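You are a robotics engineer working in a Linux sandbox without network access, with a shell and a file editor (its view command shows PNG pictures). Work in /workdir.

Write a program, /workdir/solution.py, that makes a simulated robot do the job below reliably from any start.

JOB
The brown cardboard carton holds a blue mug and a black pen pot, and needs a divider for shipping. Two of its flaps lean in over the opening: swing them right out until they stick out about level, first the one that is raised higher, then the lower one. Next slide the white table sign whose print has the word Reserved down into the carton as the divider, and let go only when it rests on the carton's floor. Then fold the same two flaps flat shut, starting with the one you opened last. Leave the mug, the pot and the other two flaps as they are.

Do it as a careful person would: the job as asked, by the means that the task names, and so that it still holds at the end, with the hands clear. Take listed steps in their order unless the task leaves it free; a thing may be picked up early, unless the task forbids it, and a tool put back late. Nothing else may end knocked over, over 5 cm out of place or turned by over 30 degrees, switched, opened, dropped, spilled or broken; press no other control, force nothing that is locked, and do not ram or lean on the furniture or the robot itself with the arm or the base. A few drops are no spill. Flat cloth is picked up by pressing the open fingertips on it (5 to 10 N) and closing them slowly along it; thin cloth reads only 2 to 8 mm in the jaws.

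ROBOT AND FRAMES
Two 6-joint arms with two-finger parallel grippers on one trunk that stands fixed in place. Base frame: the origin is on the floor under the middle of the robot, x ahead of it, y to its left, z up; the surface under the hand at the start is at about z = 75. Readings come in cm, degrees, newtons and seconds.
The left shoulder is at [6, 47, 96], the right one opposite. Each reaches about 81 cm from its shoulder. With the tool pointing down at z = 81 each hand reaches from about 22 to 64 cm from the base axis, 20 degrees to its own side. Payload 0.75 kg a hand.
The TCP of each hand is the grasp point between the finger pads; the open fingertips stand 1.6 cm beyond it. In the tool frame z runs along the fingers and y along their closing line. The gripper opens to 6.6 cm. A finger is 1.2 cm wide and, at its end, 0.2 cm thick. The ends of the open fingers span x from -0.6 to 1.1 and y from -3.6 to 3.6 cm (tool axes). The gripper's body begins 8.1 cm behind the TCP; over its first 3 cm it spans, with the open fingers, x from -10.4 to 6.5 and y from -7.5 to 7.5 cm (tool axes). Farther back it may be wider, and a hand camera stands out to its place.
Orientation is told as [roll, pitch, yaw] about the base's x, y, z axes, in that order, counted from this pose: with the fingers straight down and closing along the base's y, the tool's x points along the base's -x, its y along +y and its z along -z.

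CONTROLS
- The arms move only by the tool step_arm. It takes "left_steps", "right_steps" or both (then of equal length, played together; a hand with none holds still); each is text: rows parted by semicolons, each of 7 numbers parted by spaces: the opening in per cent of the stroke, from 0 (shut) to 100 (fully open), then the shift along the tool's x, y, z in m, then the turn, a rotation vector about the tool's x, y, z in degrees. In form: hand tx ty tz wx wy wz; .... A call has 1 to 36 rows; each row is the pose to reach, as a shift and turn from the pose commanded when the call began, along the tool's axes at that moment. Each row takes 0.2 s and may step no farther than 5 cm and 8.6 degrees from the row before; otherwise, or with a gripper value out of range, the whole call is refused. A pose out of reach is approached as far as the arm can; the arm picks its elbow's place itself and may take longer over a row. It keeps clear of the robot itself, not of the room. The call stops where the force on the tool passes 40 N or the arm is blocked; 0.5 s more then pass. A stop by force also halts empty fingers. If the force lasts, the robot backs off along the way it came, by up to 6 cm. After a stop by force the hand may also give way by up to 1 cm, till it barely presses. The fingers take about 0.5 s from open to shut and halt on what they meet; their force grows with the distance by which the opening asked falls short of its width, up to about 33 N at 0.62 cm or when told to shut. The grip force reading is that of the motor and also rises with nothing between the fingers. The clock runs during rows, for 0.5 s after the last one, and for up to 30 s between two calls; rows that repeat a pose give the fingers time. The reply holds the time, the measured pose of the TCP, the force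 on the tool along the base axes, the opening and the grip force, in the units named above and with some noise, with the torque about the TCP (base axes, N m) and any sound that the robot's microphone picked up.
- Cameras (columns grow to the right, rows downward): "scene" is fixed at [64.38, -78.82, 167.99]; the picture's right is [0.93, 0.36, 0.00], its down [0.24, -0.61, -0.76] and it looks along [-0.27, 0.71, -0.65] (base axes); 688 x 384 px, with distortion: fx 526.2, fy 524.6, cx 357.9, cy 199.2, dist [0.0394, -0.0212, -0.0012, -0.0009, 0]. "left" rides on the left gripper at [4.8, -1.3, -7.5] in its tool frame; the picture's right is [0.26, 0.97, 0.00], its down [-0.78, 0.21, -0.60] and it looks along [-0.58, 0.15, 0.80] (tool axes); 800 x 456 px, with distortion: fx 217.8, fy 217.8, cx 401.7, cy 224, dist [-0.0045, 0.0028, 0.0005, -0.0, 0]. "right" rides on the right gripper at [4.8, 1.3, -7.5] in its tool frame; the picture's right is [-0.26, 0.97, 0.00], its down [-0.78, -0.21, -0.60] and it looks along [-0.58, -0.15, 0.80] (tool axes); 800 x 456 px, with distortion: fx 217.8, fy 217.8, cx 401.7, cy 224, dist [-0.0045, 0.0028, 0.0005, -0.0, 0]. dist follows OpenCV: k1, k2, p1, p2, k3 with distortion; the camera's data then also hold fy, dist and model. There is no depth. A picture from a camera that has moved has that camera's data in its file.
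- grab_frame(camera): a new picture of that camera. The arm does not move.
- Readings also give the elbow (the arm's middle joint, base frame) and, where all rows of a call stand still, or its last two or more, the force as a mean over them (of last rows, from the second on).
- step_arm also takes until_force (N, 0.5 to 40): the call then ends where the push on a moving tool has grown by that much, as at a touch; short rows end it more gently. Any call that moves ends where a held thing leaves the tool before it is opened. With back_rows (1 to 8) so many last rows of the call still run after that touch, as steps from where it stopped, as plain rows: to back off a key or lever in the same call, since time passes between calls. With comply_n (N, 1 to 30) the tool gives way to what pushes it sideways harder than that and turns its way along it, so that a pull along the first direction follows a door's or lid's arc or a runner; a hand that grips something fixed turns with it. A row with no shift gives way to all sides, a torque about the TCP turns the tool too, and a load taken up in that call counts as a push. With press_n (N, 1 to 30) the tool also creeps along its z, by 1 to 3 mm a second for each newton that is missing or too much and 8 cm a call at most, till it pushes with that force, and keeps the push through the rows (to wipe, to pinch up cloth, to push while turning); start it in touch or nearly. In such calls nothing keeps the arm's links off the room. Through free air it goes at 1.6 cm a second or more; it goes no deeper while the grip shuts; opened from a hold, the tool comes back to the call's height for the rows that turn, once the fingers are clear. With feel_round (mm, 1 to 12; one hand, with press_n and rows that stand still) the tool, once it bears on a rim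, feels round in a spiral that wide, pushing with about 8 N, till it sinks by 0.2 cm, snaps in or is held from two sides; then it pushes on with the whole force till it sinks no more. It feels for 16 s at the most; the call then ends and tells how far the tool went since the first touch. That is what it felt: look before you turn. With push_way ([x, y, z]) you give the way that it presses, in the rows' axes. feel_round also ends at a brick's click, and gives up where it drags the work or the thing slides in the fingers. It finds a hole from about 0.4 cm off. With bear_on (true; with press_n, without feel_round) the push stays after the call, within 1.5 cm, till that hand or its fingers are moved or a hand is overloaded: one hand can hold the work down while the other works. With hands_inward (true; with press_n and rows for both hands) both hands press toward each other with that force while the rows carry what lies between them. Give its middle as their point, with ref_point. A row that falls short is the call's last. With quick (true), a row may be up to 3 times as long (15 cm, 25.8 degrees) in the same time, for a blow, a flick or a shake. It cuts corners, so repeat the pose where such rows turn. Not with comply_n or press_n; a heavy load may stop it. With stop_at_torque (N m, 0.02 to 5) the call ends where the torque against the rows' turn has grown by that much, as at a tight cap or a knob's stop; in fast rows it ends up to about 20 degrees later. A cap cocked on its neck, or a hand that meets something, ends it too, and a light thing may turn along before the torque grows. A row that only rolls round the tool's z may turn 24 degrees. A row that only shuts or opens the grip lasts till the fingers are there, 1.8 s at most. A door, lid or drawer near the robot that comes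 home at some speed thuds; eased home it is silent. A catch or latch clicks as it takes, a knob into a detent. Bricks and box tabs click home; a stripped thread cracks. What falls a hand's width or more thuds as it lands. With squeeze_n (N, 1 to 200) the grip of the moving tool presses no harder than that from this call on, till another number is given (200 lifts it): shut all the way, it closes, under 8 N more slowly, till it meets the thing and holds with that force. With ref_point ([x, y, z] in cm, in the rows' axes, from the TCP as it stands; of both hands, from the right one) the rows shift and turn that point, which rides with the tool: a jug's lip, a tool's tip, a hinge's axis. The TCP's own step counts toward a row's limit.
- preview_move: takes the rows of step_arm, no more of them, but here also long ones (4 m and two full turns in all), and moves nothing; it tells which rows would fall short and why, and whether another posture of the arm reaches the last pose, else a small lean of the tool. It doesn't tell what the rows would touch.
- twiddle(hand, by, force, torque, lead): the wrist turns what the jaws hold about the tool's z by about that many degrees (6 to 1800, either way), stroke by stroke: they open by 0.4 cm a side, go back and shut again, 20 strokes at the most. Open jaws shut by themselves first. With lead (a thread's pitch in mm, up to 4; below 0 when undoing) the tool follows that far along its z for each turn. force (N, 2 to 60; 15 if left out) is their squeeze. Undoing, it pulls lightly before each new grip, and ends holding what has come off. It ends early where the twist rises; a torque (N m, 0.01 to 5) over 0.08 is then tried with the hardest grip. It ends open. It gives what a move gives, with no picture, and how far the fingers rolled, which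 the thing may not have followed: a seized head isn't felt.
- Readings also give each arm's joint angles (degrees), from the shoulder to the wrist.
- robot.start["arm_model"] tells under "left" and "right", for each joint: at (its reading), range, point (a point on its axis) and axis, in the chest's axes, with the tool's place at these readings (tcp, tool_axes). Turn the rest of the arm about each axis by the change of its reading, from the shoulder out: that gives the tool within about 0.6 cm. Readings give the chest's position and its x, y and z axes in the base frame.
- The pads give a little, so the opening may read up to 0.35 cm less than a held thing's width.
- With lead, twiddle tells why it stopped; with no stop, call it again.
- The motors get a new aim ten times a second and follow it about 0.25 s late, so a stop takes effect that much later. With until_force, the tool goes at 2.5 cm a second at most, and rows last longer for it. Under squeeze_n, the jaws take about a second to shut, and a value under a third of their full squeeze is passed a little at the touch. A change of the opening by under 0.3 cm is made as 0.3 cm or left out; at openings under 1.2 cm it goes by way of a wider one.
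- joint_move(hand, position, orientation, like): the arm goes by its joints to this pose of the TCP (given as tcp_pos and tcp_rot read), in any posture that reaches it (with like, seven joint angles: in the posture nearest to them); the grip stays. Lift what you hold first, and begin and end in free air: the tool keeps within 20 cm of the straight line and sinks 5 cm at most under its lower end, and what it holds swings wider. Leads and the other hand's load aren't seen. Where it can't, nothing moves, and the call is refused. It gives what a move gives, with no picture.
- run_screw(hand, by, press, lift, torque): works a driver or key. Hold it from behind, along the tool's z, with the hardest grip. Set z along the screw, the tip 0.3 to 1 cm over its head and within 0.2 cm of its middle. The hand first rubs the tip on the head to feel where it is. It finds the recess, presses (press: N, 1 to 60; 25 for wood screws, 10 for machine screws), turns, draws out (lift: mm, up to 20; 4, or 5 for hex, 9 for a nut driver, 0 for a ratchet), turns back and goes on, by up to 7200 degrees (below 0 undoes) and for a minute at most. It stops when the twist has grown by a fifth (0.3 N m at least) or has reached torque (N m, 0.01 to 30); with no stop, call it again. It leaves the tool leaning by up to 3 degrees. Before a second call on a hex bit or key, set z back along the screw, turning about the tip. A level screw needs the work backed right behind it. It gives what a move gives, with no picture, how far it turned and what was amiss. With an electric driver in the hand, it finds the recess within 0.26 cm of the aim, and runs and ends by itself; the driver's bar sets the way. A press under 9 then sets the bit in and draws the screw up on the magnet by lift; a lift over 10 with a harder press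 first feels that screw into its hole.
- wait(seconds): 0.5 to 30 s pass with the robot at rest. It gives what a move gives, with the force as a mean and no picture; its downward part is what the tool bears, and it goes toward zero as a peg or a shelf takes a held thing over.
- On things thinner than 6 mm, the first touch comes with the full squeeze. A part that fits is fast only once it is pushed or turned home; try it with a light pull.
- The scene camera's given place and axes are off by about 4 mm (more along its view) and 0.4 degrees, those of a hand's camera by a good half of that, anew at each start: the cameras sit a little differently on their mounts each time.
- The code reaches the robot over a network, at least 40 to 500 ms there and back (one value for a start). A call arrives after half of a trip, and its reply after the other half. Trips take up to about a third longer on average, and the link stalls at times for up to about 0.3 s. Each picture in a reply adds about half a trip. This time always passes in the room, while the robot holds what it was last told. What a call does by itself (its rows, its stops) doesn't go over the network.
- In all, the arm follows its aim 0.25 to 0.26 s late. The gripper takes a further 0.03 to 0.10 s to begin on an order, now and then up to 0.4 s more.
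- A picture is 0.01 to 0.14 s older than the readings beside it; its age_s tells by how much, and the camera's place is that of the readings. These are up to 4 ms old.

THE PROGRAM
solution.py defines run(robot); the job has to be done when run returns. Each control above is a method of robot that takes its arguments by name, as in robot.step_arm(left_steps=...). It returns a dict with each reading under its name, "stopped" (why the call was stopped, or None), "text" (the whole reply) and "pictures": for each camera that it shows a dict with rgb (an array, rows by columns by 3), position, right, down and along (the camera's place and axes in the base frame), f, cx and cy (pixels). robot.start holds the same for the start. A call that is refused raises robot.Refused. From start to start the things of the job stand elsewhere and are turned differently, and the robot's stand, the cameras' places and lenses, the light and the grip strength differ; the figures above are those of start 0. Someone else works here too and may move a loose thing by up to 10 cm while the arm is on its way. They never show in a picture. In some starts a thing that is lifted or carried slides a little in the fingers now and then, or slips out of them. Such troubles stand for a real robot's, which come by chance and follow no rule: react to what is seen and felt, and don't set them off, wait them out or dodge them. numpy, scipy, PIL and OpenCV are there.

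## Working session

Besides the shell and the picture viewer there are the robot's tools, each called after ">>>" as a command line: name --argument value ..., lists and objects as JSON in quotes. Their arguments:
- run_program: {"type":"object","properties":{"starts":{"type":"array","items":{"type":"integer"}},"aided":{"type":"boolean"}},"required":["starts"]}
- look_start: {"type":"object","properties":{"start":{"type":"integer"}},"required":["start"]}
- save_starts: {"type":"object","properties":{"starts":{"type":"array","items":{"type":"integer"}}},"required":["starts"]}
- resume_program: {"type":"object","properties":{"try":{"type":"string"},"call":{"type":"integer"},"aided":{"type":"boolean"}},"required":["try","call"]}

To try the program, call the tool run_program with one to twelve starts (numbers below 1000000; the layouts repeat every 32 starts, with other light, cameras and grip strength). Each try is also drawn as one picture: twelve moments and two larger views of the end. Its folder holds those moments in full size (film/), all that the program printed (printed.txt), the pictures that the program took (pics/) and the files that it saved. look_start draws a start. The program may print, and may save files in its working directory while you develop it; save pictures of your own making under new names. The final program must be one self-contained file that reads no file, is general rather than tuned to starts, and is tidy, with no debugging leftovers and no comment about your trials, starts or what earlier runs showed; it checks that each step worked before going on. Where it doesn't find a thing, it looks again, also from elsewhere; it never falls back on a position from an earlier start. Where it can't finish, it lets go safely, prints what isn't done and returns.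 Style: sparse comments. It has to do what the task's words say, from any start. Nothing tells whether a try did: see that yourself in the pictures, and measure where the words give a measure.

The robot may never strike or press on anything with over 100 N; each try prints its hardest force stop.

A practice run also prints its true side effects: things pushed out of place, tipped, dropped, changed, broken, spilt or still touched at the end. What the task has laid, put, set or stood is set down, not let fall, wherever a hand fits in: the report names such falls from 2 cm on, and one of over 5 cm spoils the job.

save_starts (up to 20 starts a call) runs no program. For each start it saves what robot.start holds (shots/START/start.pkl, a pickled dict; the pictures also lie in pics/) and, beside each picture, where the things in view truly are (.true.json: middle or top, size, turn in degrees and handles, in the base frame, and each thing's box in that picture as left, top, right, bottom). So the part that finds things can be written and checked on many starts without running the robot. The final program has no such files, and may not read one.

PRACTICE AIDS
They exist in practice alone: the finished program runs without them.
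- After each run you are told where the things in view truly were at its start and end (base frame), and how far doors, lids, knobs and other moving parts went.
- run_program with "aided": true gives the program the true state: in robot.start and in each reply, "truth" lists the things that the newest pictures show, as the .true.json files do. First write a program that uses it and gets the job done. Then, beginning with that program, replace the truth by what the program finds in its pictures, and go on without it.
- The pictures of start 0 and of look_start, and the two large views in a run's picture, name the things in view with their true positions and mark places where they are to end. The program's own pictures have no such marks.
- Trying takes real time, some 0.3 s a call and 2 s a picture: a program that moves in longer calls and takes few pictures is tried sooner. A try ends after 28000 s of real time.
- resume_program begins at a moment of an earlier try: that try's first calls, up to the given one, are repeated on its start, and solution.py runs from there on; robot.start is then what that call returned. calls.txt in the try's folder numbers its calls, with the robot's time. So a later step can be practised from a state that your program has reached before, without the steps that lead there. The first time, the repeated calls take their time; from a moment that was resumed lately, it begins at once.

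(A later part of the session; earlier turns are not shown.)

```bash
cd /workdir; cat dev/p5_move.py dev/p2_world.py
```

```text
# ---------------------------------------------------------------- moving

class Hand(Arm):
    """An arm under control. Its joints are the true ones: the readings plus offsets that the cameras tell."""
    PARKED = np.array([[turn, -35.0, 100.0, 0.0, 110.0, -10.0] for turn in (-10, -50, -85)])
    DOWN, EMPTY = spin(1, 180), 0.12

    def __init__(self, robot, side):
        super().__init__(robot.start, side)
        self.robot, self.offset, self.opening, self.held = robot, np.zeros(6), self.OPEN, None
        self.read(robot.start)
        self.mount = inv(self.tool(self.q)) @ camera_pose(robot.start['pictures'][side])
        self.goal, self.way, self.trim = self.q, np.zeros(6), np.zeros(6)
        self.rest = self.out_of_view(robot.start['pictures']['scene']['position'])

    def read(self, reply):
        T = shift(*reply[self.side + '_tcp_pos'])
        T[:3, :3] = Rotation.from_euler('xyz', reply[self.side + '_tcp_rot'], degrees=True).as_matrix()
        self.reading = T @ self.DOWN
        self.q = np.delete(reply[self.side + '_joint angles'], 2) + self.offset
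        self.width = reply[self.side + '_width']

    def recalibrate(self, offset):
        self.q, self.goal, self.offset = self.q + offset - self.offset, self.goal + offset - self.offset, offset

    def body(self):
        return self.shape(self.opening if self.held is None else 0.4, self.held)

    def solids(self, q):
        return [block(middle, middle, padding=radius) for middle, radius in zip(*self.balls(q, self.shape(self.width)))]

    def out_of_view(self, eye):
        """The parked posture that hides little of the desk from that eye."""
        rays = np.linspace(grid((30, 71, 8), (-55, 56, 8), (TABLE + 5, TABLE + 25, 12)), eye, 60)
        hidden = [(distance(rays, self.solids(q)).min(0) < 0.5).mean() for q in self.PARKED]
        return self.PARKED[np.argmin(np.add(hidden, [0, 0.025, 0.05]))]

    def command(self, q):
        """Joints to ask for so that the soft arm, with its sag and friction, ends up at q."""
        out = self.stretch(q)
        sag = np.array([0, 0.033 * out - 0.25, 0.33, 0, 0, 0])
        friction = np.array([0.2, 0.4 + 0.013 * out, 0.38, 0.18, 0.22, 0.18])
        return q - self.offset - sag + friction * self.way + self.trim

    def anchor(self):
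        """Give an absolute command, so that the pose from which rows count is known."""
        joints = self.command(self.goal)
        self.aim = self.tool(joints)
        turn = Rotation.from_matrix((self.aim @ self.DOWN)[:3, :3]).as_euler('xyz', degrees=True)
        try:
            self.read(self.robot.joint_move(hand=self.side, position=self.aim[:3, 3].tolist(), orientation=turn.tolist(),
                                            like=np.insert(joints, 2, 0).tolist()))
        except self.robot.Refused:
            self.aim = self.reading

    def lost(self):
        return self.held is not None and self.width < self.EMPTY

    def send(self, commands):
        """Play rows of joints. Returns why the call ended early, if it did."""
        poses = self.tool(np.array(commands))
        rows = ['%.1f %.5f %.5f %.5f %.3f %.3f %.3f' % (100 * self.opening / self.OPEN, *v[:3] / 100, *v[3:])
                for v in map(untwist, inv(self.aim) @ poses)]
        reply = self.robot.step_arm(**{self.side + '_steps': ';'.join(rows)})
        self.read(reply)
        self.aim = poses[-1]
        if reply['stopped'] or 'out of reach' in reply['text']:
            self.aim, self.goal, self.way, self.trim = self.reading, self.q, np.zeros(6), np.zeros(6)
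            return reply['stopped'] or 'a pose was out of reach'
        return 'the sign slipped out' if self.lost() else None

    def play(self, path, pace):
        T = self.tool(path)
        far, turn = np.transpose([apart(a, b) for a, b in zip(T, T[1:])])
        time = np.max([far / pace, turn / np.minimum(5.0, 2.2 * pace + 0.5), np.abs(np.diff(path, axis=0)).max(1) / 7], 0)
        time = np.r_[0, np.cumsum(time + 1e-6)]
        beats = np.linspace(0, time[-1], int(np.ceil(time[-1])) + 1)[1:]
        steps = np.transpose([np.interp(beats, time, joint) for joint in path.T])
        for k in range(0, len(steps), 28):
            commands = []
            for q in steps[k:k + 28]:
                self.way += np.clip((q - self.goal) / 0.15, np.maximum(-1 - self.way, -1.2), np.minimum(1 - self.way, 1.2))
                self.goal = q
                commands.append(self.command(q))
            stopped = self.send(commands)
            if stopped:
                return stopped

    def follow(self, path, pace=3.0):
        """Go along a joint path by about pace cm a row. If stopped, back off along it and return why."""
        path = np.vstack([self.goal, path])
        stopped = self.play(path, pace)
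        if stopped:
            came = path[:max(1, np.abs(path - self.q).sum(1).argmin())][::-1]
            near = np.linalg.norm((self.tool(came) - self.tool(self.q))[:, :3, 3], axis=1) < 5
            if not self.lost():
                self.play(np.vstack([self.q, came[:np.cumprod(near).sum() + 1]]), 1.5)
            self.anchor()
        return stopped

    def move(self, path, pace=3.0):
        stopped = self.follow(path, pace)
        if stopped:
            raise Setback('the %s arm was stopped: %s' % (self.side, stopped))

    def glide(self, T, pace):
        """Take the tool straight to T."""
        here = self.tool(self.goal)
        v = untwist(inv(here) @ T)
        self.move(self.solve(np.array([here @ twist(v * t) for t in np.linspace(0, 1, 9)[1:]]))[0], pace)

    def go(self, q, solids, pace=3.0):
        """Go to the joints q by a way that keeps clear of the solids, and slowly where it is near them."""
        if np.abs(q - self.goal).max() < 0.5:
            return
        best = None
        for seed in range(4):
            path, gap = plan_transit(self, self.goal, q, self.body(), solids, self.held, seed)
            margin = gap.min() - min(gap[0] - 0.3, gap[-1] - 0.3, 2.5)
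            if best is None or margin > best[0]:
                best = margin, path, gap
            if margin > 0:
                break
        if best[0] < -2.0:
            raise Setback('the %s arm has no free way' % self.side)
        self.trim = np.zeros(6)
        self.move(best[1], np.clip(0.45 * best[2], 1.0, pace))

    def settle(self):
        """Trim the command till the joints are where they should be."""
        for _ in range(3):
            far, turn = apart(self.tool(self.q), self.tool(self.goal))
            if far < 0.3 and turn < 1.0:
                break
            error = self.q - self.goal
            off = np.abs(error) > 0.2
            self.way = np.where(off, -np.sign(error), self.way)
            self.trim = np.clip(self.trim - 0.8 * error * off, -1.5, 1.5)
            self.stay(2)

    def stay(self, rows):
        stopped = self.send([self.command(self.goal)] * rows)
        if stopped:
            self.anchor()
            raise Setback('the %s arm was stopped: %s' % (self.side, stopped))

    def jaws(self, opening):
        if opening != self.opening:
            self.opening = opening
            self.stay(4)
# ---------------------------------------------------------------- the things

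class Carton:
    """Its y runs across the two side flaps (0, 1), its x to the upright (2) and the hanging (3) end flap.

    A flap's angle is 0 upright, 90 level outward and -90 shut.
    """
    HALF_X, HALF_Y, HEIGHT, FLOOR, CARD = 14.3, 14.5, 14.0, 0.4, 0.3
    # per flap: way out, hinge's distance from the middle, hinge's height, half width, length
    FLAPS = [(-90, 14.4, 13.5, 13.9, 13.7), (90, 14.4, 13.5, 13.9, 13.7),
             (0, 14.2, 14.0, 14.5, 15.2), (180, 14.1, 14.0, 14.5, 12.9)]
    LEANING = (-45, -45, 3, 128)   # the flaps' angles to begin a search from
    OPEN, AJAR, SHUT = 95.0, 45.0, -91.5
    BALANCE, GYRATION = np.array([-1.0, -0.4]), 13.0   # middle and radius of its friction on the desk

    def __init__(self, x, y, yaw, *angles):
        self.state = np.array([x, y, yaw, *angles], float)
        self.pose = shift(x, y, TABLE) @ spin(2, yaw)
        self.angles = self.state[3:]

    def with_flap(self, i, angle):
        state = self.state.copy()
        state[3 + i] = angle
        return Carton(*state)

    def slid(self, move):
        return Carton(*(self.pose @ shift(*move))[:2, 3], *self.state[2:])

    def flap(self, i, angle=None):
        """Flap's frame: x is the way it opens, y its hinge, z runs to its free edge."""
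        way, out, high = self.FLAPS[i][:3]
        return self.pose @ spin(2, way) @ shift(out, 0, high) @ spin(1, self.angles[i] if angle is None else angle)

    def flap_points(self, i, angles):
        half, length = self.FLAPS[i][3:]
        return carry(self.flap(i, angles), grid((0, 1), (-1, 1.1, 0.2), (0.25, 1.1, 0.25)) * [0, half, length])

    def outside(self):
        """Points spread over the walls and the flaps."""
        wall = grid((1, 2), (-1, 1.1, 0.25), (0.5, 1.1, 0.5)) * [self.HALF_Y, self.HALF_X, self.HEIGHT]
        return np.vstack([*carry(self.pose @ spin(2, [0, 90, 180, 270]), wall), *(self.flap_points(i, None) for i in range(4))])

    def flap_solid(self, i):
        half, length = self.FLAPS[i][3:]
        return block([-self.CARD / 2, -half, 0], [self.CARD / 2, half, length], self.flap(i))

    def faces(self, without=None):
        """Flaps and walls, each flat along its own x."""
        out = [self.flap_solid(i) for i in range(4) if i != without]
        for way, far, high, half, _ in self.FLAPS:
            out.append(block([far - self.CARD / 2, -half - 0.2, 0], [far + self.CARD / 2, half + 0.2, high],
                             self.pose @ spin(2, way)))
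        return out

    def solids(self, without=None):
        out = self.faces(without)
        out.append(block([5.5, -3.5, 0], [13.5, 3.5, 10.2], self.pose))
        out.append(block([-5.6, -3.5, 0], [-13.5, 3.5, 10.0], self.pose))
        out.append(block([-8.8, 0, 0], [-10.2, 7.8, 9.0], self.pose))
        return out


class Sign:
    """Its frame lies in the middle of its foot: x runs along it, z up."""
    HALF, FOOT, MIDDLE, HEIGHT = 10.0, 2.5, 5.6, 10.8
    BANDS = (0.6, 1.6, 9.0, 10.6)
    BALLS = np.array([[x, y, z, 0.3] for x in (-9.8, -5, 0, 5, 9.8)
                      for y, z in ((-2.3, 0.2), (2.3, 0.2), (0, 3.5), (0, 7), (0, 10.6))])
    RESTS = shift(z=[0, 2.44, 2.44]) @ spin(0, [0, 103, -103])   # standing, or fallen on either face

    @classmethod
    def solids(cls, T):
        return [block([-cls.HALF, -0.3, 0], [cls.HALF, 0.3, cls.HEIGHT], T),
                block([-cls.HALF, -cls.FOOT, 0], [cls.HALF, cls.FOOT, 0.4], T)]

    @classmethod
    def grip(cls, along, depth, slant, turned):
        """Tool pose in the sign's frame for a grip on its top edge."""
        return shift(along, 0, cls.HEIGHT - depth) @ spin(1, slant + 180) @ spin(2, 180 * turned)

    @classmethod
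    def foot_grip(cls, along, side, slant, turned):
        return shift(along, side * (cls.FOOT - 0.3), 0.2) @ spin(0, -90 * side) @ spin(1, slant + 180) @ spin(2, 180 * turned)

    @staticmethod
    def opening(T):
        """How wide the jaws open to pick the sign up from that pose."""
        return Arm.OPEN if T[2, 2] > 0.5 else 4.5


class Desk:
    """Two screens stand along the desk's middle; the frame lies under the round shelf between them."""
    SCREENS, TAPER, RAIL, TOP = [(48.3, 132), (-93, -9.6)], 3.3, 13.1, 32.9
    SHELF, RADIUS, HALF, SEAM = 15.4, 10.2, 60.0, 26.9

    def __init__(self, x, y, yaw):
        self.pose = shift(x, y, TABLE) @ spin(2, yaw)

    def faces(self):
        return [block([-0.3, a, self.RAIL], [0.3, b, self.TOP], self.pose) for a, b in self.SCREENS]

    def solids(self):
        """Screens, shelf with the pack on it, posts and, last, the top."""
        out = [block([-2.0, a, 0], [2.0, b, self.TOP + 1], self.pose) for a, b in self.SCREENS]
        out += [block([-9.8, -2.6, 13.8], [9.8, 2.6, 16.0], self.pose @ spin(2, turn)) for turn in range(0, 180, 30)]
        out.append(block([-6.5, -3, 16], [6, 4.5, 19.3], self.pose, 1.5))
        out += [block([-2, a, 0], [2, b, 14], self.pose) for a, b in ((-10, 10), (43, 49))]
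        return out + [block([-self.HALF - 30, -200, -9], [self.HALF, 200, 0], self.pose)]


STAND = [block([-25, -62, 78], [18, 62, 84]), block([-24, -4, 80], [-17, 4, 190])]
STAND += [block([-3, y, 80], [6, y, 86], padding=9.7) for y in (47, -47)]


# ---------------------------------------------------------------- the arms

class Arm:
    """Kinematics and shape of one arm. A joint vector holds the six moving joints."""
    CROOK, OPEN = 11.23, 6.6
    # balls (x, y, z, radius) in the tool frame
    FINGER = np.array([[0.2, 0.2, 1.1, 0.55], [0.1, 0.55, -0.4, 1.0], [-0.8, 0.9, -2.2, 1.1], [0.8, 0.9, -2.2, 1.1],
                       [-1.4, 1.45, -4.3, 1.45], [1.4, 1.45, -4.3, 1.45]])
    RIDGES = np.array([[x, y, -7.7] for x in (-2.8, 2.6) for y in (-2.6, 2.6)])   # of the shut fingers, from their tip
    BODY = np.array([[0, y, -8.4, 2.3] for y in (-6, -3, 0, 3, 6)] + [
        [5.0, 0, -7.7, 2.0], [-8.6, 0, -11, 3.3], [-4.5, 0, -12, 2.2], [-1, 0, -11.5, 3.2],
        [0, 0, -15.5, 3.2], [0, 0, -20, 3.8]])

    def __init__(self, start, side):
        model = start['arm_model'][side]
        points = np.array(model['point'] + [model['tcp']]) @ np.array(start['chest axes']) + start['chest position']
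        self.side = side
        self.mirror = -1.0 if side == 'left' else 1.0
        self.shoulder = points[1]
        self.upper, self.fore, self.hand = np.linalg.norm(np.diff(points[[1, 3, 5, 7]], axis=0), axis=1)
        self.lo, self.hi = np.array(model['range'])[[0, 1, 3, 4, 5, 6]].T + [[8], [-8]]
        # one branch only: elbow up, wrist bent and away from its singular pose
        self.lo[2], self.hi[2], self.lo[4], self.hi[4] = self.CROOK + 12, 155, 12, 120

    def links(self, q):
        """Tool poses, elbows and wrists."""
        q, m = np.asarray(q, float), self.mirror
        base = shift(*self.shoulder) @ spin(2, m * q[..., 0])
        elbow = base @ spin(1, q[..., 1] + self.CROOK - 90) @ shift(self.upper)
        wrist = elbow @ spin(1, q[..., 2] - self.CROOK) @ shift(self.fore)
        tool = wrist @ spin(0, m * q[..., 3]) @ spin(1, q[..., 4]) @ spin(0, m * q[..., 5])
        return tool @ (shift(self.hand) @ spin(1, 90)), elbow[..., :3, 3], wrist[..., :3, 3]

    def tool(self, q):
        return self.links(q)[0]

    def solve(self, T):
        """Joints for tool poses, and the reach left over."""
        v = T[..., :3, 3] - self.hand * T[..., :3, 2] - self.shoulder
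        d, a, b = np.linalg.norm(v, axis=-1), self.upper, self.fore
        bend = np.arccos(np.clip((d * d - a * a - b * b) / (2 * a * b), -1, 1))
        yaw = np.arctan2(v[..., 1], v[..., 0])
        rise = np.arcsin(v[..., 2] / d) + np.arctan2(b * np.sin(bend), a + b * np.cos(bend))
        W = spin(1, np.degrees(rise - bend)) @ spin(2, -np.degrees(yaw)) @ T @ spin(1, -90)
        q = np.stack([self.mirror * yaw, np.pi / 2 - rise, bend,
                      self.mirror * np.arctan2(W[..., 1, 0], -W[..., 2, 0]),
                      np.arccos(np.clip(W[..., 0, 0], -1, 1)),
                      self.mirror * np.arctan2(W[..., 0, 1], W[..., 0, 2])], -1)
        return np.degrees(q) + [0, -self.CROOK, self.CROOK, 0, 0, 0], a + b - d

    def stretch(self, q):
        """How far the wrist is out from the upright axis through the shoulder."""
        return self.upper * np.sin(np.radians(q[..., 1] + self.CROOK)) + self.fore * np.sin(np.radians(q[..., 1] + q[..., 2]))

    def strain(self, q, spare=9.0):
        """Penalty for poses near the ends of the reach or of a joint's range."""
        beyond = (lack(q, self.lo + [6, 6, -99, 6, 6, 6]) + lack(self.hi - 6, q)).sum(-1)
        return (0.3 * lack(spare, 3.0) ** 2 + 40 * lack(spare, 0.8) + 0.05 * beyond ** 2
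                + 0.3 * lack(self.stretch(q), 14) ** 2)

    def shape(self, width=0.0, held=None):
        """Balls that make up the hand, with the sign if it is held at that pose in the tool frame."""
        balls = [(self.FINGER + [0, width / 2, 0, 0]) * [1, s, 1, 1] for s in (1, -1)] + [self.BODY]
        if held is not None:
            balls.append(np.c_[carry(held, Sign.BALLS[:, :3]), Sign.BALLS[:, 3]])
        return np.vstack(balls)

    def balls(self, q, shape):
        """Middles and radii of balls that cover the hand and the links."""
        T, elbow, wrist = self.links(q)
        part = np.linspace(0, 0.83, 6)[:, None]
        fore = elbow[..., None, :] + part * (wrist - elbow)[..., None, :]
        upper = self.shoulder + part[3:] * (elbow - self.shoulder)[..., None, :]
        radii = np.r_[shape[:, 3], 4.5, 3.5, 3.2, 3.2, 4.0, 4.0, 3.5, 3.5, 3.5]
        return np.concatenate([carry(T, shape[:, :3]), fore, upper], -2), radii

    def clearance(self, q, shape, solids):
        middles, radii = self.balls(q, shape)
        return (distance(middles, solids) - radii).min(-1)
```

```bash
cd /workdir; ls runs | tail -50 | tr '\n' ' '; echo; ls runs/030_start115; cat dev/brief.sh; sed -n 1,200p dev/dbg.py
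```

```text
021_start35 021_start60 021_start61 021_start63 021_start82 021_start91 022_start13 022_start61 022_start77 022_start88 022_start91 022_start93 023_start93 024_start100 024_start101 024_start96 024_start97 024_start98 024_start99 025_start102 025_start103 025_start104 025_start105 025_start106 025_start107 026_start108 026_start110 026_start111 026_start112 026_start113 026_start114 027_start109 027_start115 027_start116 027_start117 027_start118 027_start119 028_start121 028_start122 028_start123 028_start124 028_start126 028_start127 029_start99 030_start109 030_start115 030_start120 030_start125 030_start136 030_start99 
calls.txt
film
film.png
log.pkl
log.txt
pics
printed.txt
solution.py
#!/bin/bash
# brief.sh RUN [from] [to] [pattern of extra lines to keep]
awk -v a=${2:-0} -v b=${3:-9999} '{ if ($1 ~ /^[0-9]+$/) n=$1; if (n>=a && n<=b) print }' /workdir/runs/$1/log.txt | grep -v "^        \(${4:-track\|place_costs\|orient\|plan_\|room\|fit_sign}\)" | sed -e 's/ C \[[^]]*\]//' -e 's/ \[[0-9]*s [0-9]*MB\]//' | cut -c1-200


# ---- development harness
import pickle, time, traceback, functools, builtins
np.set_printoptions(linewidth=200, precision=1, suppress=True)
LOG = open('log.txt', 'w'); BRIEF = []
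def log(*a): builtins.print(*a, file=LOG, flush=True)
def print(*a): log(*a); BRIEF.append(' '.join(map(str, a)))
class Spy:
    def __init__(s, robot):
        s.r = robot; s.start = robot.start; s.Refused = robot.Refused; s.n = 0; s.t = 0; s.truth = {}; s.note(robot.start)
    def note(s, r):
        s.t = r.get('t', s.t)
        for t in r.get('truth', []) or []:
            if t['name'] == 'table sign' and t['centre'][0] > 78: continue
            s.truth[t['name']] = t
    def __getattr__(s, k):
        def call(**kw):
            s.n += 1
            try: r = getattr(s.r, k)(**kw)
            except s.Refused as e:
                print('REFUSED', s.n, k, str(e)[:200]); raise
            s.note(r)
            extra = [l for l in r['text'].split('\n') if not l.startswith(('t:', 'left_', 'right_', 'chest', 'left joints', 'right joints', 'stops so far'))]
            if k != 'grab_frame' and (r['stopped'] or extra): (log if extra == ['heard: thud'] else print)('!!', s.n, k, str(extra)[:110])
            return r
        return call
VIEWS = []; EVENTS = []; JOB = []
def vs_truth(job):
    t = job.robot.truth; out = ''
    if 'carton near flap' in t and 'carton far flap' in t and job.carton:
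        a, b = np.array(t['carton near flap']['pivot']), np.array(t['carton far flap']['pivot'])
        e = job.carton.state[:3] - [*((a + b) / 2)[:2], np.degrees(np.arctan2(*(b - a)[[1, 0]])) - 90]; e[2] = (e[2] + 180) % 360 - 180
        out += ' dC %s true %s' % (e, [t['carton %s flap' % k]['now'] for k in ('near', 'far', 'wall', 'room') if 'carton %s flap' % k in t])
    if 'table sign' in t and job.sign_pose() is not None:
        g = t['table sign']; S = job.sign_pose(); c = carry(S, np.array([[0, 0, 5.4]]))[0]
        out += ' dS %s yaw %.0f tilt %.0f/%s' % (c - g['centre'], (np.degrees(np.arctan2(S[1, 0], S[0, 0])) - g['yaw'] + 90) % 180 - 90, np.degrees(np.arccos(min(1, S[2, 2]))), g['tilt'])
    return out
def wrap(name):
    f = getattr(Job, name)
    @functools.wraps(f)
    def g(job, *a, **k):
        t0 = time.time(); r = 'raised'; JOB[:] = [job]
        try:
            r = f(job, *a, **k); return r
        finally:
            C = job.carton.state if job.carton else None
            show = r if isinstance(r, (bool, np.bool_, str)) else getattr(r, 'side', '')
            log('%4d %4.0fs %s%s %s C %s%s [%.0fs %dMB]' % (job.robot.n, job.robot.t, name, tuple(round(x) for x in a if isinstance(x, (int, float, np.integer))), show, C, vs_truth(job), time.time() - t0, __import__('resource').getrusage(0).ru_maxrss // 1024))
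            EVENTS.append(dict(n=job.robot.n, name=name, carton=C, sign=job.sign_pose(), desk=job.desk and job.desk.pose, offsets=[h.offset for h in job.hands], q=[h.q for h in job.hands], held=[h.held for h in job.hands], truth=dict(job.robot.truth), scene=job.scene, home=job.home, found=job.found))
            if name == 'calibrate': log('     offsets', [h.offset for h in job.hands], 'scene', untwist(inv(camera_pose(job.robot.start['pictures']['scene'])) @ job.scene), len(a[0]))
            if name == 'find_desk': log('     desk', job.desk.pose[:2, 3])
            if name == 'stroke': BRIEF.append('f%d>%.0f' % (a[0], job.carton.angles[a[0]]))
            if name in ('slide', 'hand_over', 'pick', 'set_down', 'set_aside'): BRIEF.append(name)
    setattr(Job, name, g)
for _n in [n for n in 'find_carton calibrate find_desk find_sign inspect_sign see_carton stroke slide see_held take pick hand_over set_down set_aside recover see_sign find_fallen'.split() if hasattr(Job, n)]: wrap(_n)
_view = Job.view
def view(job, hand=None):
    v = _view(job, hand)
    VIEWS.append(dict(n=job.robot.n, cam=hand.side if hand else 'scene', pose=v.pose, doubt=v.doubt, q=[h.q for h in job.hands], width=[h.width for h in job.hands], carton=job.carton and job.carton.state, sign=job.sign_pose(), truth=dict(job.robot.truth)))
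    return v
Job.view = view
def spy(name, fmt):
    f = globals()[name]
    def g(*a, **k):
        r = f(*a, **k); log('       ', name, fmt(r, a)); return r
    globals()[name] = g
spy('word_match', lambda r, a: '%.2f' % r)
spy('edge_aside', lambda r, a: '%.2f %.2f' % r)
spy('room_needed', lambda r, a: r)
spy('track_carton', lambda r, a: '%d views %s' % (len(a[0]), r and r.state))
spy('fit_sign', lambda r, a: '%s share %.2f left %s' % (untwist(r[0]), r[1], r[2]))
spy('plan_swing', lambda r, a: 'cost %.1f %s finger %d to %.0f' % (r[0], r[1].side, r[2], r[4]))
spy('plan_slide', lambda r, a: 'cost %.1f %s move %s' % (r[1], r[2].side, a[2]))
spy('orient_carton', lambda r, a: '%s %s' % (r[0].state, r[1]))
spy('plan_handover', lambda r, a: '%s cost %.1f' % (untwist(r[0]), r[1]))
spy('place_costs', lambda r, a: '%s %.1f' % (a[0].side, r[1].min()))
_run = run
def run(robot):
    s = Spy(robot)
    try: _run(s)
    except Exception: print(traceback.format_exc()[-900:])
    finally:
        pickle.dump((VIEWS, EVENTS), open('log.pkl', 'wb'))
        builtins.print(' | '.join(BRIEF)[-1500:], '| %d calls %.0f s, %d MB, cpu %.0f s' % (s.n, s.t, __import__('resource').getrusage(0).ru_maxrss // 1024, time.process_time()))
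```

```bash
cd /workdir; cat dev/p1_math.py dev/p4_see.py
```

```text
"""Open a carton's two leaning flaps, stand the Reserved sign in it as a divider, and shut them again.

Lengths are in cm and angles in degrees. A pose is a 4 x 4 matrix in the base frame.
"""
from contextlib import suppress
from itertools import chain

import cv2
import numpy as np
from PIL import Image, ImageDraw, ImageFont
from scipy.optimize import least_squares
from scipy.spatial.transform import Rotation

TABLE = 75.0
UP = np.array([0.0, 0.0, 1.0])


class Trouble(Exception):
    """A step could not be done."""


class Setback(Trouble):
    """Something went amiss that another look and another attempt may put right."""


# ---------------------------------------------------------------- geometry

def spin(axis, angle):
    """Poses turned about the x, y or z axis (0, 1, 2)."""
    a = np.radians(angle)
    i, j = (axis + 1) % 3, (axis + 2) % 3
    T = np.broadcast_to(np.eye(4), np.shape(a) + (4, 4)).copy()
    T[..., i, i] = T[..., j, j] = np.cos(a)
    T[..., j, i] = np.sin(a)
    T[..., i, j] = -T[..., j, i]
    return T


def shift(x=0.0, y=0.0, z=0.0):
    v = np.stack(np.broadcast_arrays(x, y, z), -1)
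    T = np.broadcast_to(np.eye(4), v.shape[:-1] + (4, 4)).copy()
    T[..., :3, 3] = v
    return T


def twist(v):
    """Pose from a shift and a rotation vector."""
    T = shift(*v[:3])
    T[:3, :3] = Rotation.from_rotvec(v[3:], degrees=True).as_matrix()
    return T


def untwist(T):
    return np.r_[T[:3, 3], Rotation.from_matrix(T[:3, :3]).as_rotvec(degrees=True)]


def inv(T):
    out = np.array(T)
    out[..., :3, :3] = np.swapaxes(T[..., :3, :3], -1, -2)
    out[..., :3, 3] = -(out[..., :3, :3] @ T[..., :3, 3:])[..., 0]
    return out


def carry(T, points):
    return points @ np.swapaxes(T[..., :3, :3], -1, -2) + T[..., None, :3, 3]


def apart(A, B):
    """Distance and angle between two poses."""
    v = untwist(inv(A) @ B)
    return np.linalg.norm(v[:3]), np.linalg.norm(v[3:])


def on_desk(X):
    return shift(X[..., 0], X[..., 1], TABLE) @ spin(2, X[..., 2])


def grid(*ranges):
    return np.stack(np.meshgrid(*(np.arange(*r) for r in ranges)), -1).reshape(-1, len(ranges)).astype(float)


def lack(value, wanted):
    return np.maximum(wanted - value, 0.0)


def block(lo, hi, T=np.eye(4), padding=0.0):
    """A solid: the inverse of its middle's pose, its half sizes and a rounded padding."""
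    lo, hi = np.minimum(lo, hi), np.maximum(lo, hi)
    return inv(T @ shift(*(lo + hi) / 2)).astype(np.float32), ((hi - lo) / 2).astype(np.float32), float(padding)


def distance(points, solids):
    """Distance from points to the nearest solid, negative inside."""
    flat = np.ascontiguousarray(points.reshape(-1, 3).T, np.float32)
    best = np.full(flat.shape[1], 99.0, np.float32)
    for T, half, padding in solids:
        d = np.abs(T[:3, :3] @ flat + T[:3, 3:]) - half[:, None]
        inside = np.minimum(np.maximum(np.maximum(d[0], d[1]), d[2]), 0)
        d = np.maximum(d, 0) ** 2
        best = np.minimum(best, np.sqrt(d[0] + d[1] + d[2]) + inside - padding)
    return best.reshape(points.shape[:-1])


def minimise(cost, lo, hi, size=100, rounds=60, seeds=(), seed=0):
    """Differential evolution; cost takes one candidate a row."""
    rng = np.random.default_rng(seed)
    lo, hi = np.asarray(lo, float), np.asarray(hi, float)
    X = np.vstack([np.reshape(seeds, (-1, len(lo))), rng.uniform(lo, hi, (size, len(lo)))])
    C = cost(X)
    keep = np.argsort(C)[:size]
    X, C = X[keep], C[keep]
    for _ in range(rounds):
        elite = X[np.argsort(C)[rng.integers(size // 6, size=size)]]
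        a, b = rng.integers(size, size=(2, size))
        trial = X + rng.uniform(0.35, 0.9, (size, 1)) * (elite - X + X[a] - X[b])
        trial = np.clip(np.where(rng.random(X.shape) < 0.9, trial, X), lo, hi)
        tried = cost(trial)
        better = tried < C
        X[better], C[better] = trial[better], tried[better]
    return X[C.argmin()], C.min()


# ---------------------------------------------------------------- seeing

def camera_pose(picture):
    T = shift(*picture['position'])
    T[:3, :3] = Rotation.from_matrix(np.transpose([picture[key] for key in ('right', 'down', 'along')])).as_matrix()
    return T


class View:
    """An undistorted picture, its camera's pose, and how far that pose may be off."""
    WAYS = 12

    def __init__(self, picture, doubt, pose=None):
        self.pose = camera_pose(picture) if pose is None else pose
        self.doubt = np.repeat(doubt, 3)
        self.focal = np.array([picture['f'], picture.get('fy', picture['f'])])
        self.middle = np.array([picture['cx'], picture['cy']])
        K = np.array([[self.focal[0], 0, self.middle[0]], [0, self.focal[1], self.middle[1]], [0, 0, 1]])
        self.size = picture['rgb'].shape[1::-1]
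        maps = cv2.initUndistortRectifyMap(K, np.array(picture.get('dist', np.zeros(5))), None, K, self.size, cv2.CV_32FC1)
        self.rgb = cv2.remap(picture['rgb'], *maps, cv2.INTER_LINEAR, borderMode=cv2.BORDER_REPLICATE)
        red, green, blue = cv2.split(self.rgb.astype(np.float32) + 10)
        self.light = cv2.GaussianBlur(np.log((red + green + blue) / 3), (0, 0), 0.7)
        self.warmth = np.log(cv2.GaussianBlur(red, (0, 0), 1.1) / cv2.GaussianBlur(blue, (0, 0), 1.1))
        self.tone = np.dstack([self.light, self.warmth])
        red, green, blue = (np.log(cv2.GaussianBlur(c, (0, 0), 0.9) + 15) for c in (red, green, blue))
        ridge = cv2.morphologyEx(blue + 0.9 * red - 1.9 * green, cv2.MORPH_TOPHAT, np.ones((25, 25), np.uint8))
        self.purple = np.clip((ridge - 0.035) / 0.11, 0, 1) * np.clip((self.light - 3.1) / 0.5, 0, 1)
        self.free = np.zeros(self.light.shape, np.uint8)
        self.free[3:-3, 3:-3] = 1
        self.fitted = self._edges = None

    def hide(self, middles, radii):
        """Leave out the parts of the picture that these balls cover."""
        u, v = np.meshgrid(*(np.arange(1.5, n, 4) for n in self.size))
        rays = np.dstack([(np.dstack([u, v]) - self.middle) / self.focal, np.ones_like(u)])
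        local = carry(inv(self.pose), middles)
        far = np.linalg.norm(local, axis=1)
        outside = far > radii + 1.5
        cosines = rays @ (local / far[:, None])[outside].T / np.linalg.norm(rays, axis=2, keepdims=True)
        covered = (cosines > np.sqrt(1 - (radii / far)[outside] ** 2)).any(2)
        self.free[cv2.resize(covered.astype(np.uint8), self.size, interpolation=cv2.INTER_NEAREST) > 0] = 0

    def pixels(self, points, pose=None):
        local = carry(inv(self.pose if pose is None else pose).astype(points.dtype), points)
        depth = np.maximum(local[..., 2:], 0.01)
        return np.clip(local[..., :2] / depth * self.focal + self.middle, -2000, 3000), depth[..., 0]

    def nearest(self, at):
        """Row and column indices, clipped to the picture."""
        return tuple(np.clip(at[..., k] + 0.5, 0, self.size[k] - 1).astype(np.int32) for k in (1, 0))

    def sample(self, image, at):
        flat = at.reshape(-1, at.shape[-2], 2).astype(np.float32)
        values = cv2.remap(image, flat, None, cv2.INTER_LINEAR, borderMode=cv2.BORDER_REPLICATE)
        return values.reshape(at.shape[:-1] + image.shape[2:])

    def edges(self):
        """For each direction, how much more than by chance a straight edge runs near each pixel."""
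        if self._edges is None:
            dx, dy = (cv2.Sobel(self.tone, cv2.CV_32F, *order) / 8 for order in ((1, 0), (0, 1)))
            self._edges = np.empty((self.WAYS,) + self.light.shape, np.float16)
            for way, layer in zip(np.linspace(0, np.pi, self.WAYS, False, dtype=np.float32), self._edges):
                c, s = np.cos(way), np.sin(way)
                run, across = (cv2.line(np.zeros((13, 13), np.float32), (round(6 - n * a), round(6 - n * b)),
                                        (round(6 + n * a), round(6 + n * b)), 1.0) for n, a, b in ((6, c, s), (3, -s, c)))
                step = np.abs(cv2.filter2D(c * dy - s * dx, -1, run / run.sum()))
                step -= 2 * np.abs(cv2.filter2D(c * dx + s * dy, -1, run / run.sum()))
                step = np.maximum(step.max(-1), 0) ** 2
                strength = cv2.dilate(step / (step + 0.012 ** 2), across.astype(np.uint8))
                strength = cv2.GaussianBlur(strength, (0, 0), 1.5)
                layer[:] = (strength - 0.15 - 0.5 * cv2.blur(strength, (31, 31))) * self.free
        return self._edges


def in_sight(points, eye, faces):
    """Which points no face hides from the eye; each face is flat along its own x."""
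    clear = np.ones(np.broadcast_shapes(points.shape, eye.shape)[:-1], bool)
    for T, half, _ in faces:
        p, e = (np.moveaxis(v.astype(np.float32) @ T[:3, :3].T + T[:3, 3], -1, 0) for v in (points, eye))
        t = p[0] / (p[0] - e[0] + 1e-6)
        clear &= ((np.abs(p[0]) < 0.4) | (t < 0) | (t > 1)
                  | (np.abs(p[1] + t * (e[1] - p[1])) > half[1]) | (np.abs(p[2] + t * (e[2] - p[2])) > half[2]))
    return clear


def dots(lines, count):
    """Points spread along lines, and a second point a little farther along for each."""
    t = ((np.arange(count) + 0.5) / count)[:, None]
    a, b = lines[:, :1], lines[:, 1:]
    return (a + t * (b - a)).reshape(-1, 3), (a + (t + 0.01) * (b - a)).reshape(-1, 3)


def edge_score(view, poses, lines, faces, count=6):
    """How well the picture shows the lines of a thing at each of the poses."""
    points, ahead = dots(lines, count)
    cameras = (inv(poses) @ view.pose).astype(np.float32)
    at = view.pixels(points.astype(np.float32), cameras)[0]
    run = view.pixels(ahead.astype(np.float32), cameras)[0] - at
    way = np.round(np.arctan2(run[..., 1], run[..., 0]) * View.WAYS / np.pi).astype(np.int32) % View.WAYS
    length = np.minimum(np.hypot(run[..., 0], run[..., 1]) * 100, 160) / count
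    seen = in_sight(points, cameras[..., None, :3, 3], faces)
    return (view.edges()[(way,) + view.nearest(at)] * length * seen).sum(-1)


def fit(outline, state, doubt, views, reaches=(9, 6, 4, 3, 2), count=10):
    """Bring a thing's lines onto the edges in the pictures by changing its state and the cameras' poses.

    Returns the state, its remaining doubt, the cameras' poses and the share of the lines that was found.
    """
    n = len(state)
    scale = np.concatenate([doubt] + [view.doubt for view in views])
    x = np.zeros(len(scale))

    def now(x):
        v = x * scale
        return state + v[:n], [view.pose @ twist(v[n + 6 * k:n + 6 * k + 6]) for k, view in enumerate(views)]

    for reach in np.repeat(reaches, 2):
        current, cameras = now(x)
        lines, darker, faces = outline(current)
        points, ahead = dots(lines, count)
        darker = points + np.repeat(darker, count, 0)
        nudged = np.array([dots(outline(current + 0.01 * step)[0], count)[0] for step in np.diag(doubt)])
        rows, errors, weights, shares = [], [], [], []
        for k, (view, camera) in enumerate(zip(views, cameras)):
            at, depth = view.pixels(points, camera)
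            run = view.pixels(ahead, camera)[0] - at
            length = np.linalg.norm(run, axis=1) + 1e-9
            run /= length[:, None]
            normal = run[:, ::-1] * [-1, 1]
            seen = in_sight(points, camera[:3, 3], faces) & (view.free[view.nearest(at)] > 0) & (depth > 3)
            offsets = np.arange(-reach - 1, reach + 1.1, 0.5)
            grid = (at[:, None, None] + offsets[:, None, None] * normal[:, None, None]
                    + np.arange(-3, 4)[:, None] * run[:, None, None])
            tone = view.sample(view.tone, grid.reshape(len(at), -1, 2)).reshape(grid.shape).mean(2)
            slope = (tone[:, 4:] - tone[:, :-4]) / 2
            offsets = offsets[2:-2]
            strength = np.linalg.norm(slope, axis=-1)
            peak = np.pad((strength[:, 1:-1] >= strength[:, 2:]) & (strength[:, 1:-1] >= strength[:, :-2]), ((0, 0), (1, 1)))
            polarity = ((view.pixels(darker, camera)[0] - at) * normal).sum(1, keepdims=True)
            peak &= polarity * slope[..., 0] < 1e-9
            merit = peak * strength / (strength + 0.03) * np.exp(-(offsets / reach) ** 2)
            best = merit.argmax(1)
            strength = (strength * peak)[np.arange(len(at)), best] ** 2
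            found = strength / (strength + 0.012 ** 2) * seen
            J = np.zeros((len(at), len(x)))
            J[:, :n] = ((view.pixels(nudged, camera)[0] - at) * normal).sum(-1).T / 0.01
            moved = np.array([camera @ twist(0.01 * step) for step in np.diag(view.doubt)])
            J[:, n + 6 * k:n + 6 * k + 6] = ((view.pixels(points, moved)[0] - at) * normal).sum(-1).T / 0.01
            extent = np.minimum(length * 100 / count, 12) / 12
            noise = np.hypot(0.7, 0.15 * view.focal[0] / depth)
            rows.append(J / noise[:, None])
            errors.append(offsets[best] / noise)
            weights.append(found * extent * 0.4)
            shares.append([(found * extent * (np.abs(errors[-1]) < 1.6)).sum(), (seen * extent).sum()])
        J, error, weight = np.vstack(rows), np.concatenate(errors), np.concatenate(weights)
        step = np.zeros(len(x))
        for _ in range(4):
            w = weight / (1 + ((error - J @ step) / (0.4 * reach)) ** 2) ** 2
            H = J.T @ (J * w[:, None]) + np.eye(len(x))
            step = np.linalg.solve(H, J.T @ (w * error) - x)
        x += step
    current, cameras = now(x)
    return current, np.sqrt(np.diag(np.linalg.inv(H)))[:n] * doubt, cameras, np.array(shares)


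def carton_outline(state):
    carton = Carton(*state)
    a, b, h = Carton.HALF_X, Carton.HALF_Y, Carton.HEIGHT
    foot = carry(carton.pose, np.array([[a, -b, 0], [a, b, 0], [-a, b, 0], [-a, -b, 0]]))
    lines = [[p, q] for p, q in zip(foot, np.roll(foot, 1, 0))] + [[p, p + (h - 0.5) * UP] for p in foot]
    for i, (_, _, _, half, length) in enumerate(Carton.FLAPS):
        corners = carry(carton.flap(i), np.array([[0, -half, 0], [0, -half, length], [0, half, length], [0, half, 0]]))
        lines += [[p, q] for p, q in zip(corners, np.roll(corners, 1, 0))]
    return np.array(lines), np.zeros((len(lines), 3)), carton.faces()


def shelf_outline(state, faces):
    desk = Desk(*state)
    rim = (desk.pose @ spin(2, np.arange(0, 361, 20)) @ shift(Desk.RADIUS, 0, Desk.SHELF))[:, :3, 3]
    return np.stack([rim[:-1], rim[1:]], 1), 0 * rim[1:], desk.faces() + faces


def desk_outline(state, faces):
    """The screens' borders, the long edges of the top, the seam across it and the shelf's rim."""
    lines, darker = [], []
    for a, b in Desk.SCREENS:
        for end, way in ((a, 1), (b, -1)):
            lines.append([[0, end, Desk.RAIL], [0, end + way * Desk.TAPER, Desk.TOP - 3]])
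            lines += [[[0, end + 7 * way, z], [0, (a + b) / 2, z]] for z in (Desk.RAIL, Desk.TOP)]
            darker += [[0, way, 0], UP, -UP]
    lines += [([x, Desk.SEAM, 0], [x + 30, Desk.SEAM, 0]) for x in range(-60, 60, 30)]
    lines += [([x, y, 0], [x, y + 40, 0]) for x in (-Desk.HALF, Desk.HALF) for y in range(-80, 120, 40)]
    rim, _, faces = shelf_outline(state, faces)
    lines = np.vstack([carry(Desk(*state).pose, np.array(lines, float)), rim])
    return lines, 0.1 * np.pad(darker, ((0, len(lines) - len(darker)), (0, 0))), faces


def sign_outline(T, faces):
    """The borders of the sign's card and of its two bands."""
    a, (foot, *_, top) = Sign.HALF, Sign.BANDS
    lines = [([x, 0, z], [0, 0, z]) for z in Sign.BANDS for x in (-a, a)]
    lines += [([x, 0, low], [x, 0, high]) for x in (-a, a) for low, high in ((foot, Sign.MIDDLE), (Sign.MIDDLE, top))]
    darker = np.outer([1, 1, -1, -1, 1, 1, -1, -1, 0, 0, 0, 0], 0.1 * T[:3, 2])
    return carry(T, np.array(lines, float)), darker, faces


def sign_score(view, poses, faces, slack=0):
    """How much of a pale card between two purple bands the picture shows at each pose."""
    columns = np.array([-11, -9.4, -7.5, -4, 0, 4, 7.5, 9.4, 11])
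    rows = np.array([np.mean(Sign.BANDS[:2]), 3.2, 7.4, np.mean(Sign.BANDS[2:])])
    points = np.stack(np.broadcast_arrays(columns[:, None], 0, rows), -1).reshape(-1, 3)
    at = view.pixels(points.astype(np.float32), (inv(poses) @ view.pose).astype(np.float32))[0]
    at = at.reshape(len(poses), len(columns), len(rows), 2)
    pixel = view.nearest(at)
    purple = cv2.dilate(view.purple, np.ones((2 * slack + 1,) * 2, np.uint8))[pixel]
    along, up = at[:, -1, 1] - at[:, 0, 1], at[:, 4, 3] - at[:, 4, 0]
    tall = np.abs(along[:, 0] * up[:, 1] - along[:, 1] * up[:, 0]) / (np.hypot(*along.T) + 1e-6)
    light = view.light[pixel]
    flaw = view.purple[pixel][..., 1:3].mean(-1) + np.clip(2 * np.abs(light[..., 1] - light[..., 2]) - 0.3, 0, 1)
    flaw += np.clip(3 * (light[..., [0, 3]].min(-1) - light[..., 1:3].min(-1)), 0, 1)
    bands = 0.35 * (purple[..., 0] + purple[..., 3]) + 0.3 * np.minimum(purple[..., 0], purple[..., 3])
    inside = np.maximum(bands - 0.6 * flaw * np.clip((tall - 8) / 12, 0, 1)[:, None], 0) - 0.2
    worth = np.where(np.abs(columns) < Sign.HALF, inside, -view.purple[pixel][..., [0, 3]].mean(-1))
    worth *= view.free[pixel].all(-1) * np.clip(tall / 20, 0.3, 1)[:, None]
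    hopeful = np.flatnonzero((worth.max(1) > 0.1) | (len(poses) < 3000))
    worth[hopeful] *= in_sight(carry(poses[hopeful], points[1::4]), view.pose[:3, 3], faces)
    return worth.sum(1)


def edge_aside(view, T, along):
    """Seen from above, how far beside its place the sign's top edge runs near that point, and how clearly."""
    x = np.clip(along, -6, 6) + np.linspace(-3.5, 3.5, 15)
    X = grid((-3, 3.01, 0.1), (-0.15, 0.16, 0.05))
    y = X[:, :1] + X[:, 1:] * (x - along) + np.array([-0.15, 0, 0.15, -1.3, 1.3])[:, None, None]
    at = view.pixels(carry(T, np.stack(np.broadcast_arrays(x, y, Sign.HEIGHT), -1)))[0]
    pale = view.sample(0.5 * view.light - view.warmth, at)
    clear = np.percentile(pale[:3].mean(0) - pale[3:].max(0), 35, axis=1)
    return X[clear.argmax(), 0], clear.max()


def word_match(view, T, word='Reserved'):
    """How well some part of the sign's line of print matches the word."""
    side = np.sign((view.pose[:3, 3] - T[:3, 3]) @ T[:3, 1])
    x, z = np.meshgrid(np.arange(-10, 10, 0.1) * -side, np.arange(6.9, 3.6, -0.1))
    strip = view.sample(view.light, view.pixels(carry(T, np.dstack([x, 0 * x, z])), view.fitted)[0])
    font = ImageFont.load_default(80)
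    page = Image.new('L', (int(font.getlength(word)) + 24, 88), 255)
    ImageDraw.Draw(page).text((12, 72), word, 0, font, 'ls', stroke_width=1)

    def detail(image):
        image = cv2.GaussianBlur(image, (0, 0), 0.9)
        return image - cv2.blur(image, (15, 1))

    best = -1.0
    for width in np.geomspace(45, 85, 28):
        size = round(width), round(width * page.height / page.width)
        ink = cv2.resize(np.array(page, np.float32), size, interpolation=cv2.INTER_AREA)
        best = max(best, cv2.matchTemplate(detail(strip), detail(ink), cv2.TM_CCOEFF_NORMED).max())
    return best


def scores(score, X):
    return np.concatenate([score(X[k:k + 4000]) for k in range(0, len(X), 4000)])


def share(found):
    return found[:, 0].sum() / (found[:, 1].sum() + 5)


def search_place(views, places, lines, faces):
    """The place (x, y, yaw) at which the pictures best show the lines of a thing that is given at place zero."""
    totals = scores(lambda X: sum(edge_score(view, on_desk(X) @ shift(z=-TABLE), lines, faces) for view in views), places)
    return places[totals.argmax()]


def search_carton(views, places, angles):
    return search_place(views, places, *carton_outline([0, 0, 0, *angles])[::2])


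def search_desk(views, places, outline, faces):
    """The desk's place by that outline, and the share of it that was found."""
    place = search_place(views, places, *outline([0, 0, 0], [])[::2])
    place, _, _, found = fit(lambda state: outline(state, faces), place, np.array([2, 2, 0.3]), views, (6, 4, 3, 2))
    return place, share(found)


def outline_score(view, lines, faces, count=10):
    """Like edge_score for one pose, but lines that fall together in the picture share their worth."""
    points, ahead = dots(lines, count)
    seen = in_sight(points, view.pose[:3, 3], faces)
    at = view.pixels(points[seen])[0]
    run = view.pixels(ahead[seen])[0] - at
    length, way = np.hypot(*run.T) * 100 / count + 1e-6, np.arctan2(run[:, 1], run[:, 0])
    x, y = np.moveaxis(at[:, None] - at, -1, 0)
    along, across = x * np.cos(way) + y * np.sin(way), x * np.sin(way) - y * np.cos(way)
    together = lack(np.abs(along) / length, 1) * np.exp(-(across / 5) ** 2) * np.cos(way[:, None] - way) ** 12
    edges = view.edges()[(np.round(way * View.WAYS / np.pi).astype(int) % View.WAYS,) + view.nearest(at)]
    return (edges * np.minimum(length, 16) * (1 + 1 / together.sum(1))).sum() / 2


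def search_flap(views, carton, i, lo, hi):
    """The carton with flap i at the angle between lo and hi at which the pictures best show it."""
    angles, totals = np.arange(max(lo, -90), hi, 2.0), []
    for angle in angles:
        lines, _, faces = carton_outline(carton.with_flap(i, angle).state)
        totals.append(sum(outline_score(view, lines, faces) for view in views))
    return carton.with_flap(i, angles[np.argmax(totals)])


def orient_carton(views, carton, turns):
    """Fit the carton with its leaning flaps to the pictures, turned by whichever of the angles fits best.

    The last picture's camera is put where it fits. Returns the carton and what that picture shows of it.
    """
    last, pose, options = views[-1], views[-1].pose, []
    for turn in turns:
        guess, last.pose = Carton(*carton.state[:3] + [0, 0, turn], *(Carton.LEANING if turn else carton.angles)), pose
        if last.hand:
            turn_onto(last, guess)
        for i in (0, 1):
            guess = search_flap(views, guess, i, -85, -5)
        options.append(fit(carton_outline, guess.state, np.array([3, 3, 6, 6, 6, 3, 3.0]), views))
    state, _, cameras, found = max(options, key=lambda option: (option[3] @ [2, -1]).sum())
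    last.pose = cameras[-1] if last.hand else pose
    return Carton(*state), found[-1:]


def track_carton(views, carton, flap=None, span=None):
    """The carton as the pictures show it, near where it was; None if they do not show it well."""
    best = None
    for far in (0, 13):
        guess = carton
        if far:
            near = grid((-far, far + 1, 1.5), (-far, far + 1, 1.5), (-32, 33, 4)) + carton.state[:3]
            guess = Carton(*search_carton(views, near, carton.angles), *carton.angles)
        if flap is not None:
            guess = search_flap(views, guess, flap, *span)
        state, left, _, found = fit(carton_outline, guess.state, np.array([1.5, 1.5, 3, 4, 4, 2, 2.0]), views, (6, 4, 3, 2))
        if best is None or found[:, 0].sum() > 1.1 * best[2][:, 0].sum():
            best = state, left, found
        if share(found) > 0.78:
            break
    state, left, found = best
    if share(found) > 0.65 and found[:, 0].sum() > 40 and (flap is None or left[3 + flap] < 2.5):
        return Carton(*state)


def turn_onto(view, carton):
    """Turn a camera whose aim is off by some degrees till its picture fits the carton."""
    lines, _, faces = carton_outline(carton.state)
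    poses = view.pose @ np.array([twist(np.r_[0, 0, 0, turn]) for turn in grid(*[(-10.5, 11, 1.5)] * 2, (-10, 11, 2))])
    view.pose = poses[edge_score(view, view.pose @ inv(poses), lines, faces, 10).argmax()]


def fit_sign(views, T, doubt, faces, rest=np.eye(4)):
    """The sign's pose near T @ rest, the share of its lines that was found and the doubt, in T's axes, that is left."""
    doubt = np.asarray(doubt, float)
    loose = doubt > 0.5
    span = 2 * doubt[loose]

    def poses(X):
        V = np.zeros((len(X), 6))
        V[:, loose] = X
        return T @ shift(*V[:, :3].T) @ spin(2, V[:, 5]) @ spin(1, V[:, 4]) @ spin(0, V[:, 3])

    def search(slack):
        def cost(X):
            return 0.3 * ((X / span) ** 2).sum(1) - sum(sign_score(view, poses(X) @ rest, faces, slack) for view in views)
        return minimise(cost, -span, span, 60, 25, 0 * span)[0]

    starts = poses(np.array([0 * span, search(1), search(3)]))
    helpful = [view for view in views if sign_score(view, starts @ rest, faces, 2).max() > 0.8]
    if not helpful:
        return T @ rest, 0.0, doubt
    fits = [fit(lambda v: sign_outline(T @ twist(v) @ rest, faces), untwist(start), doubt, helpful, (5, 4, 3, 2))
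            for start in inv(T) @ starts]
    state, left, cameras, found = max(fits, key=lambda one: (one[3] @ [2, -1]).sum() - 3 * ((one[0] / doubt) ** 2).sum())
    for view, camera in zip(helpful, cameras):
        view.fitted = camera
    return T @ twist(state) @ rest, share(found), left


def at_rest(T):
    """A place on the desk and the way of resting there that come nearest to the sign's pose T."""
    place = on_desk(np.r_[T[:2, 3], np.degrees(np.arctan2(T[1, 0], T[0, 0]))])
    return place, Sign.RESTS[np.argmax(Sign.RESTS[:, 2, :3] @ T[2, :3])]


def fit_resting(views, T, faces):
    place, rest = at_rest(T)
    return fit_sign(views, place, (2.0, 2.0, 0.05, 0.1, 0.1, 6.0), faces, rest)


def search_fallen(views, place, faces, solids):
    """The likeliest pose of a sign that rests or leans near that place, and the share of its lines that was found."""
    def cost(T):
        sunk = lack(distance(carry(T, Sign.BALLS[::2, :3]), solids).min(-1), -0.5)
        return 2 * sunk - sum(np.maximum(sign_score(view, T, faces, 3), -0.5) for view in views)

    def leaning(X):
        return shift(*(place + X[:, :3]).T) @ spin(2, X[:, 3]) @ spin(1, X[:, 4]) @ spin(0, X[:, 5]) @ shift(z=-Sign.MIDDLE)

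    options, level = [], on_desk(grid((-24, 25, 1.2), (-24, 25, 1.2), (0, 180, 6)) + [*place[:2], 0])
    for rest in Sign.RESTS:
        options.append((1.2, fit_resting(views, level[scores(cost, level @ rest).argmin()] @ rest, faces)[0]))
    lo, hi = [-24, -24, 1, -10, -45, -110], [24, 24, 20, 190, 45, 110]
    seeds = np.random.default_rng(len(views)).uniform(lo, hi, (150000, 6))
    T = leaning(minimise(lambda X: scores(lambda X: cost(leaning(X)), X), lo, hi, 300, 80, seeds)[0][None])[0]
    for guess in (T, T @ shift(z=2 * Sign.MIDDLE) @ spin(1, 180)):
        options.append((1.0, fit_sign(views, guess, (1.5, 1.5, 1.5, 6, 6, 6), faces)[0]))
    fits = [fit(lambda v: sign_outline(T @ twist(v), faces), np.zeros(6), np.full(6, 0.1), views, (4, 2)) for _, T in options]
    best = np.argmax([odds * (found @ [1.5, -0.5]).sum() for (odds, _), (*_, found) in zip(options, fits)])
    for view, camera in zip(views, fits[best][2]):
        view.fitted = camera
    return options[best][1], share(fits[best][3])
```

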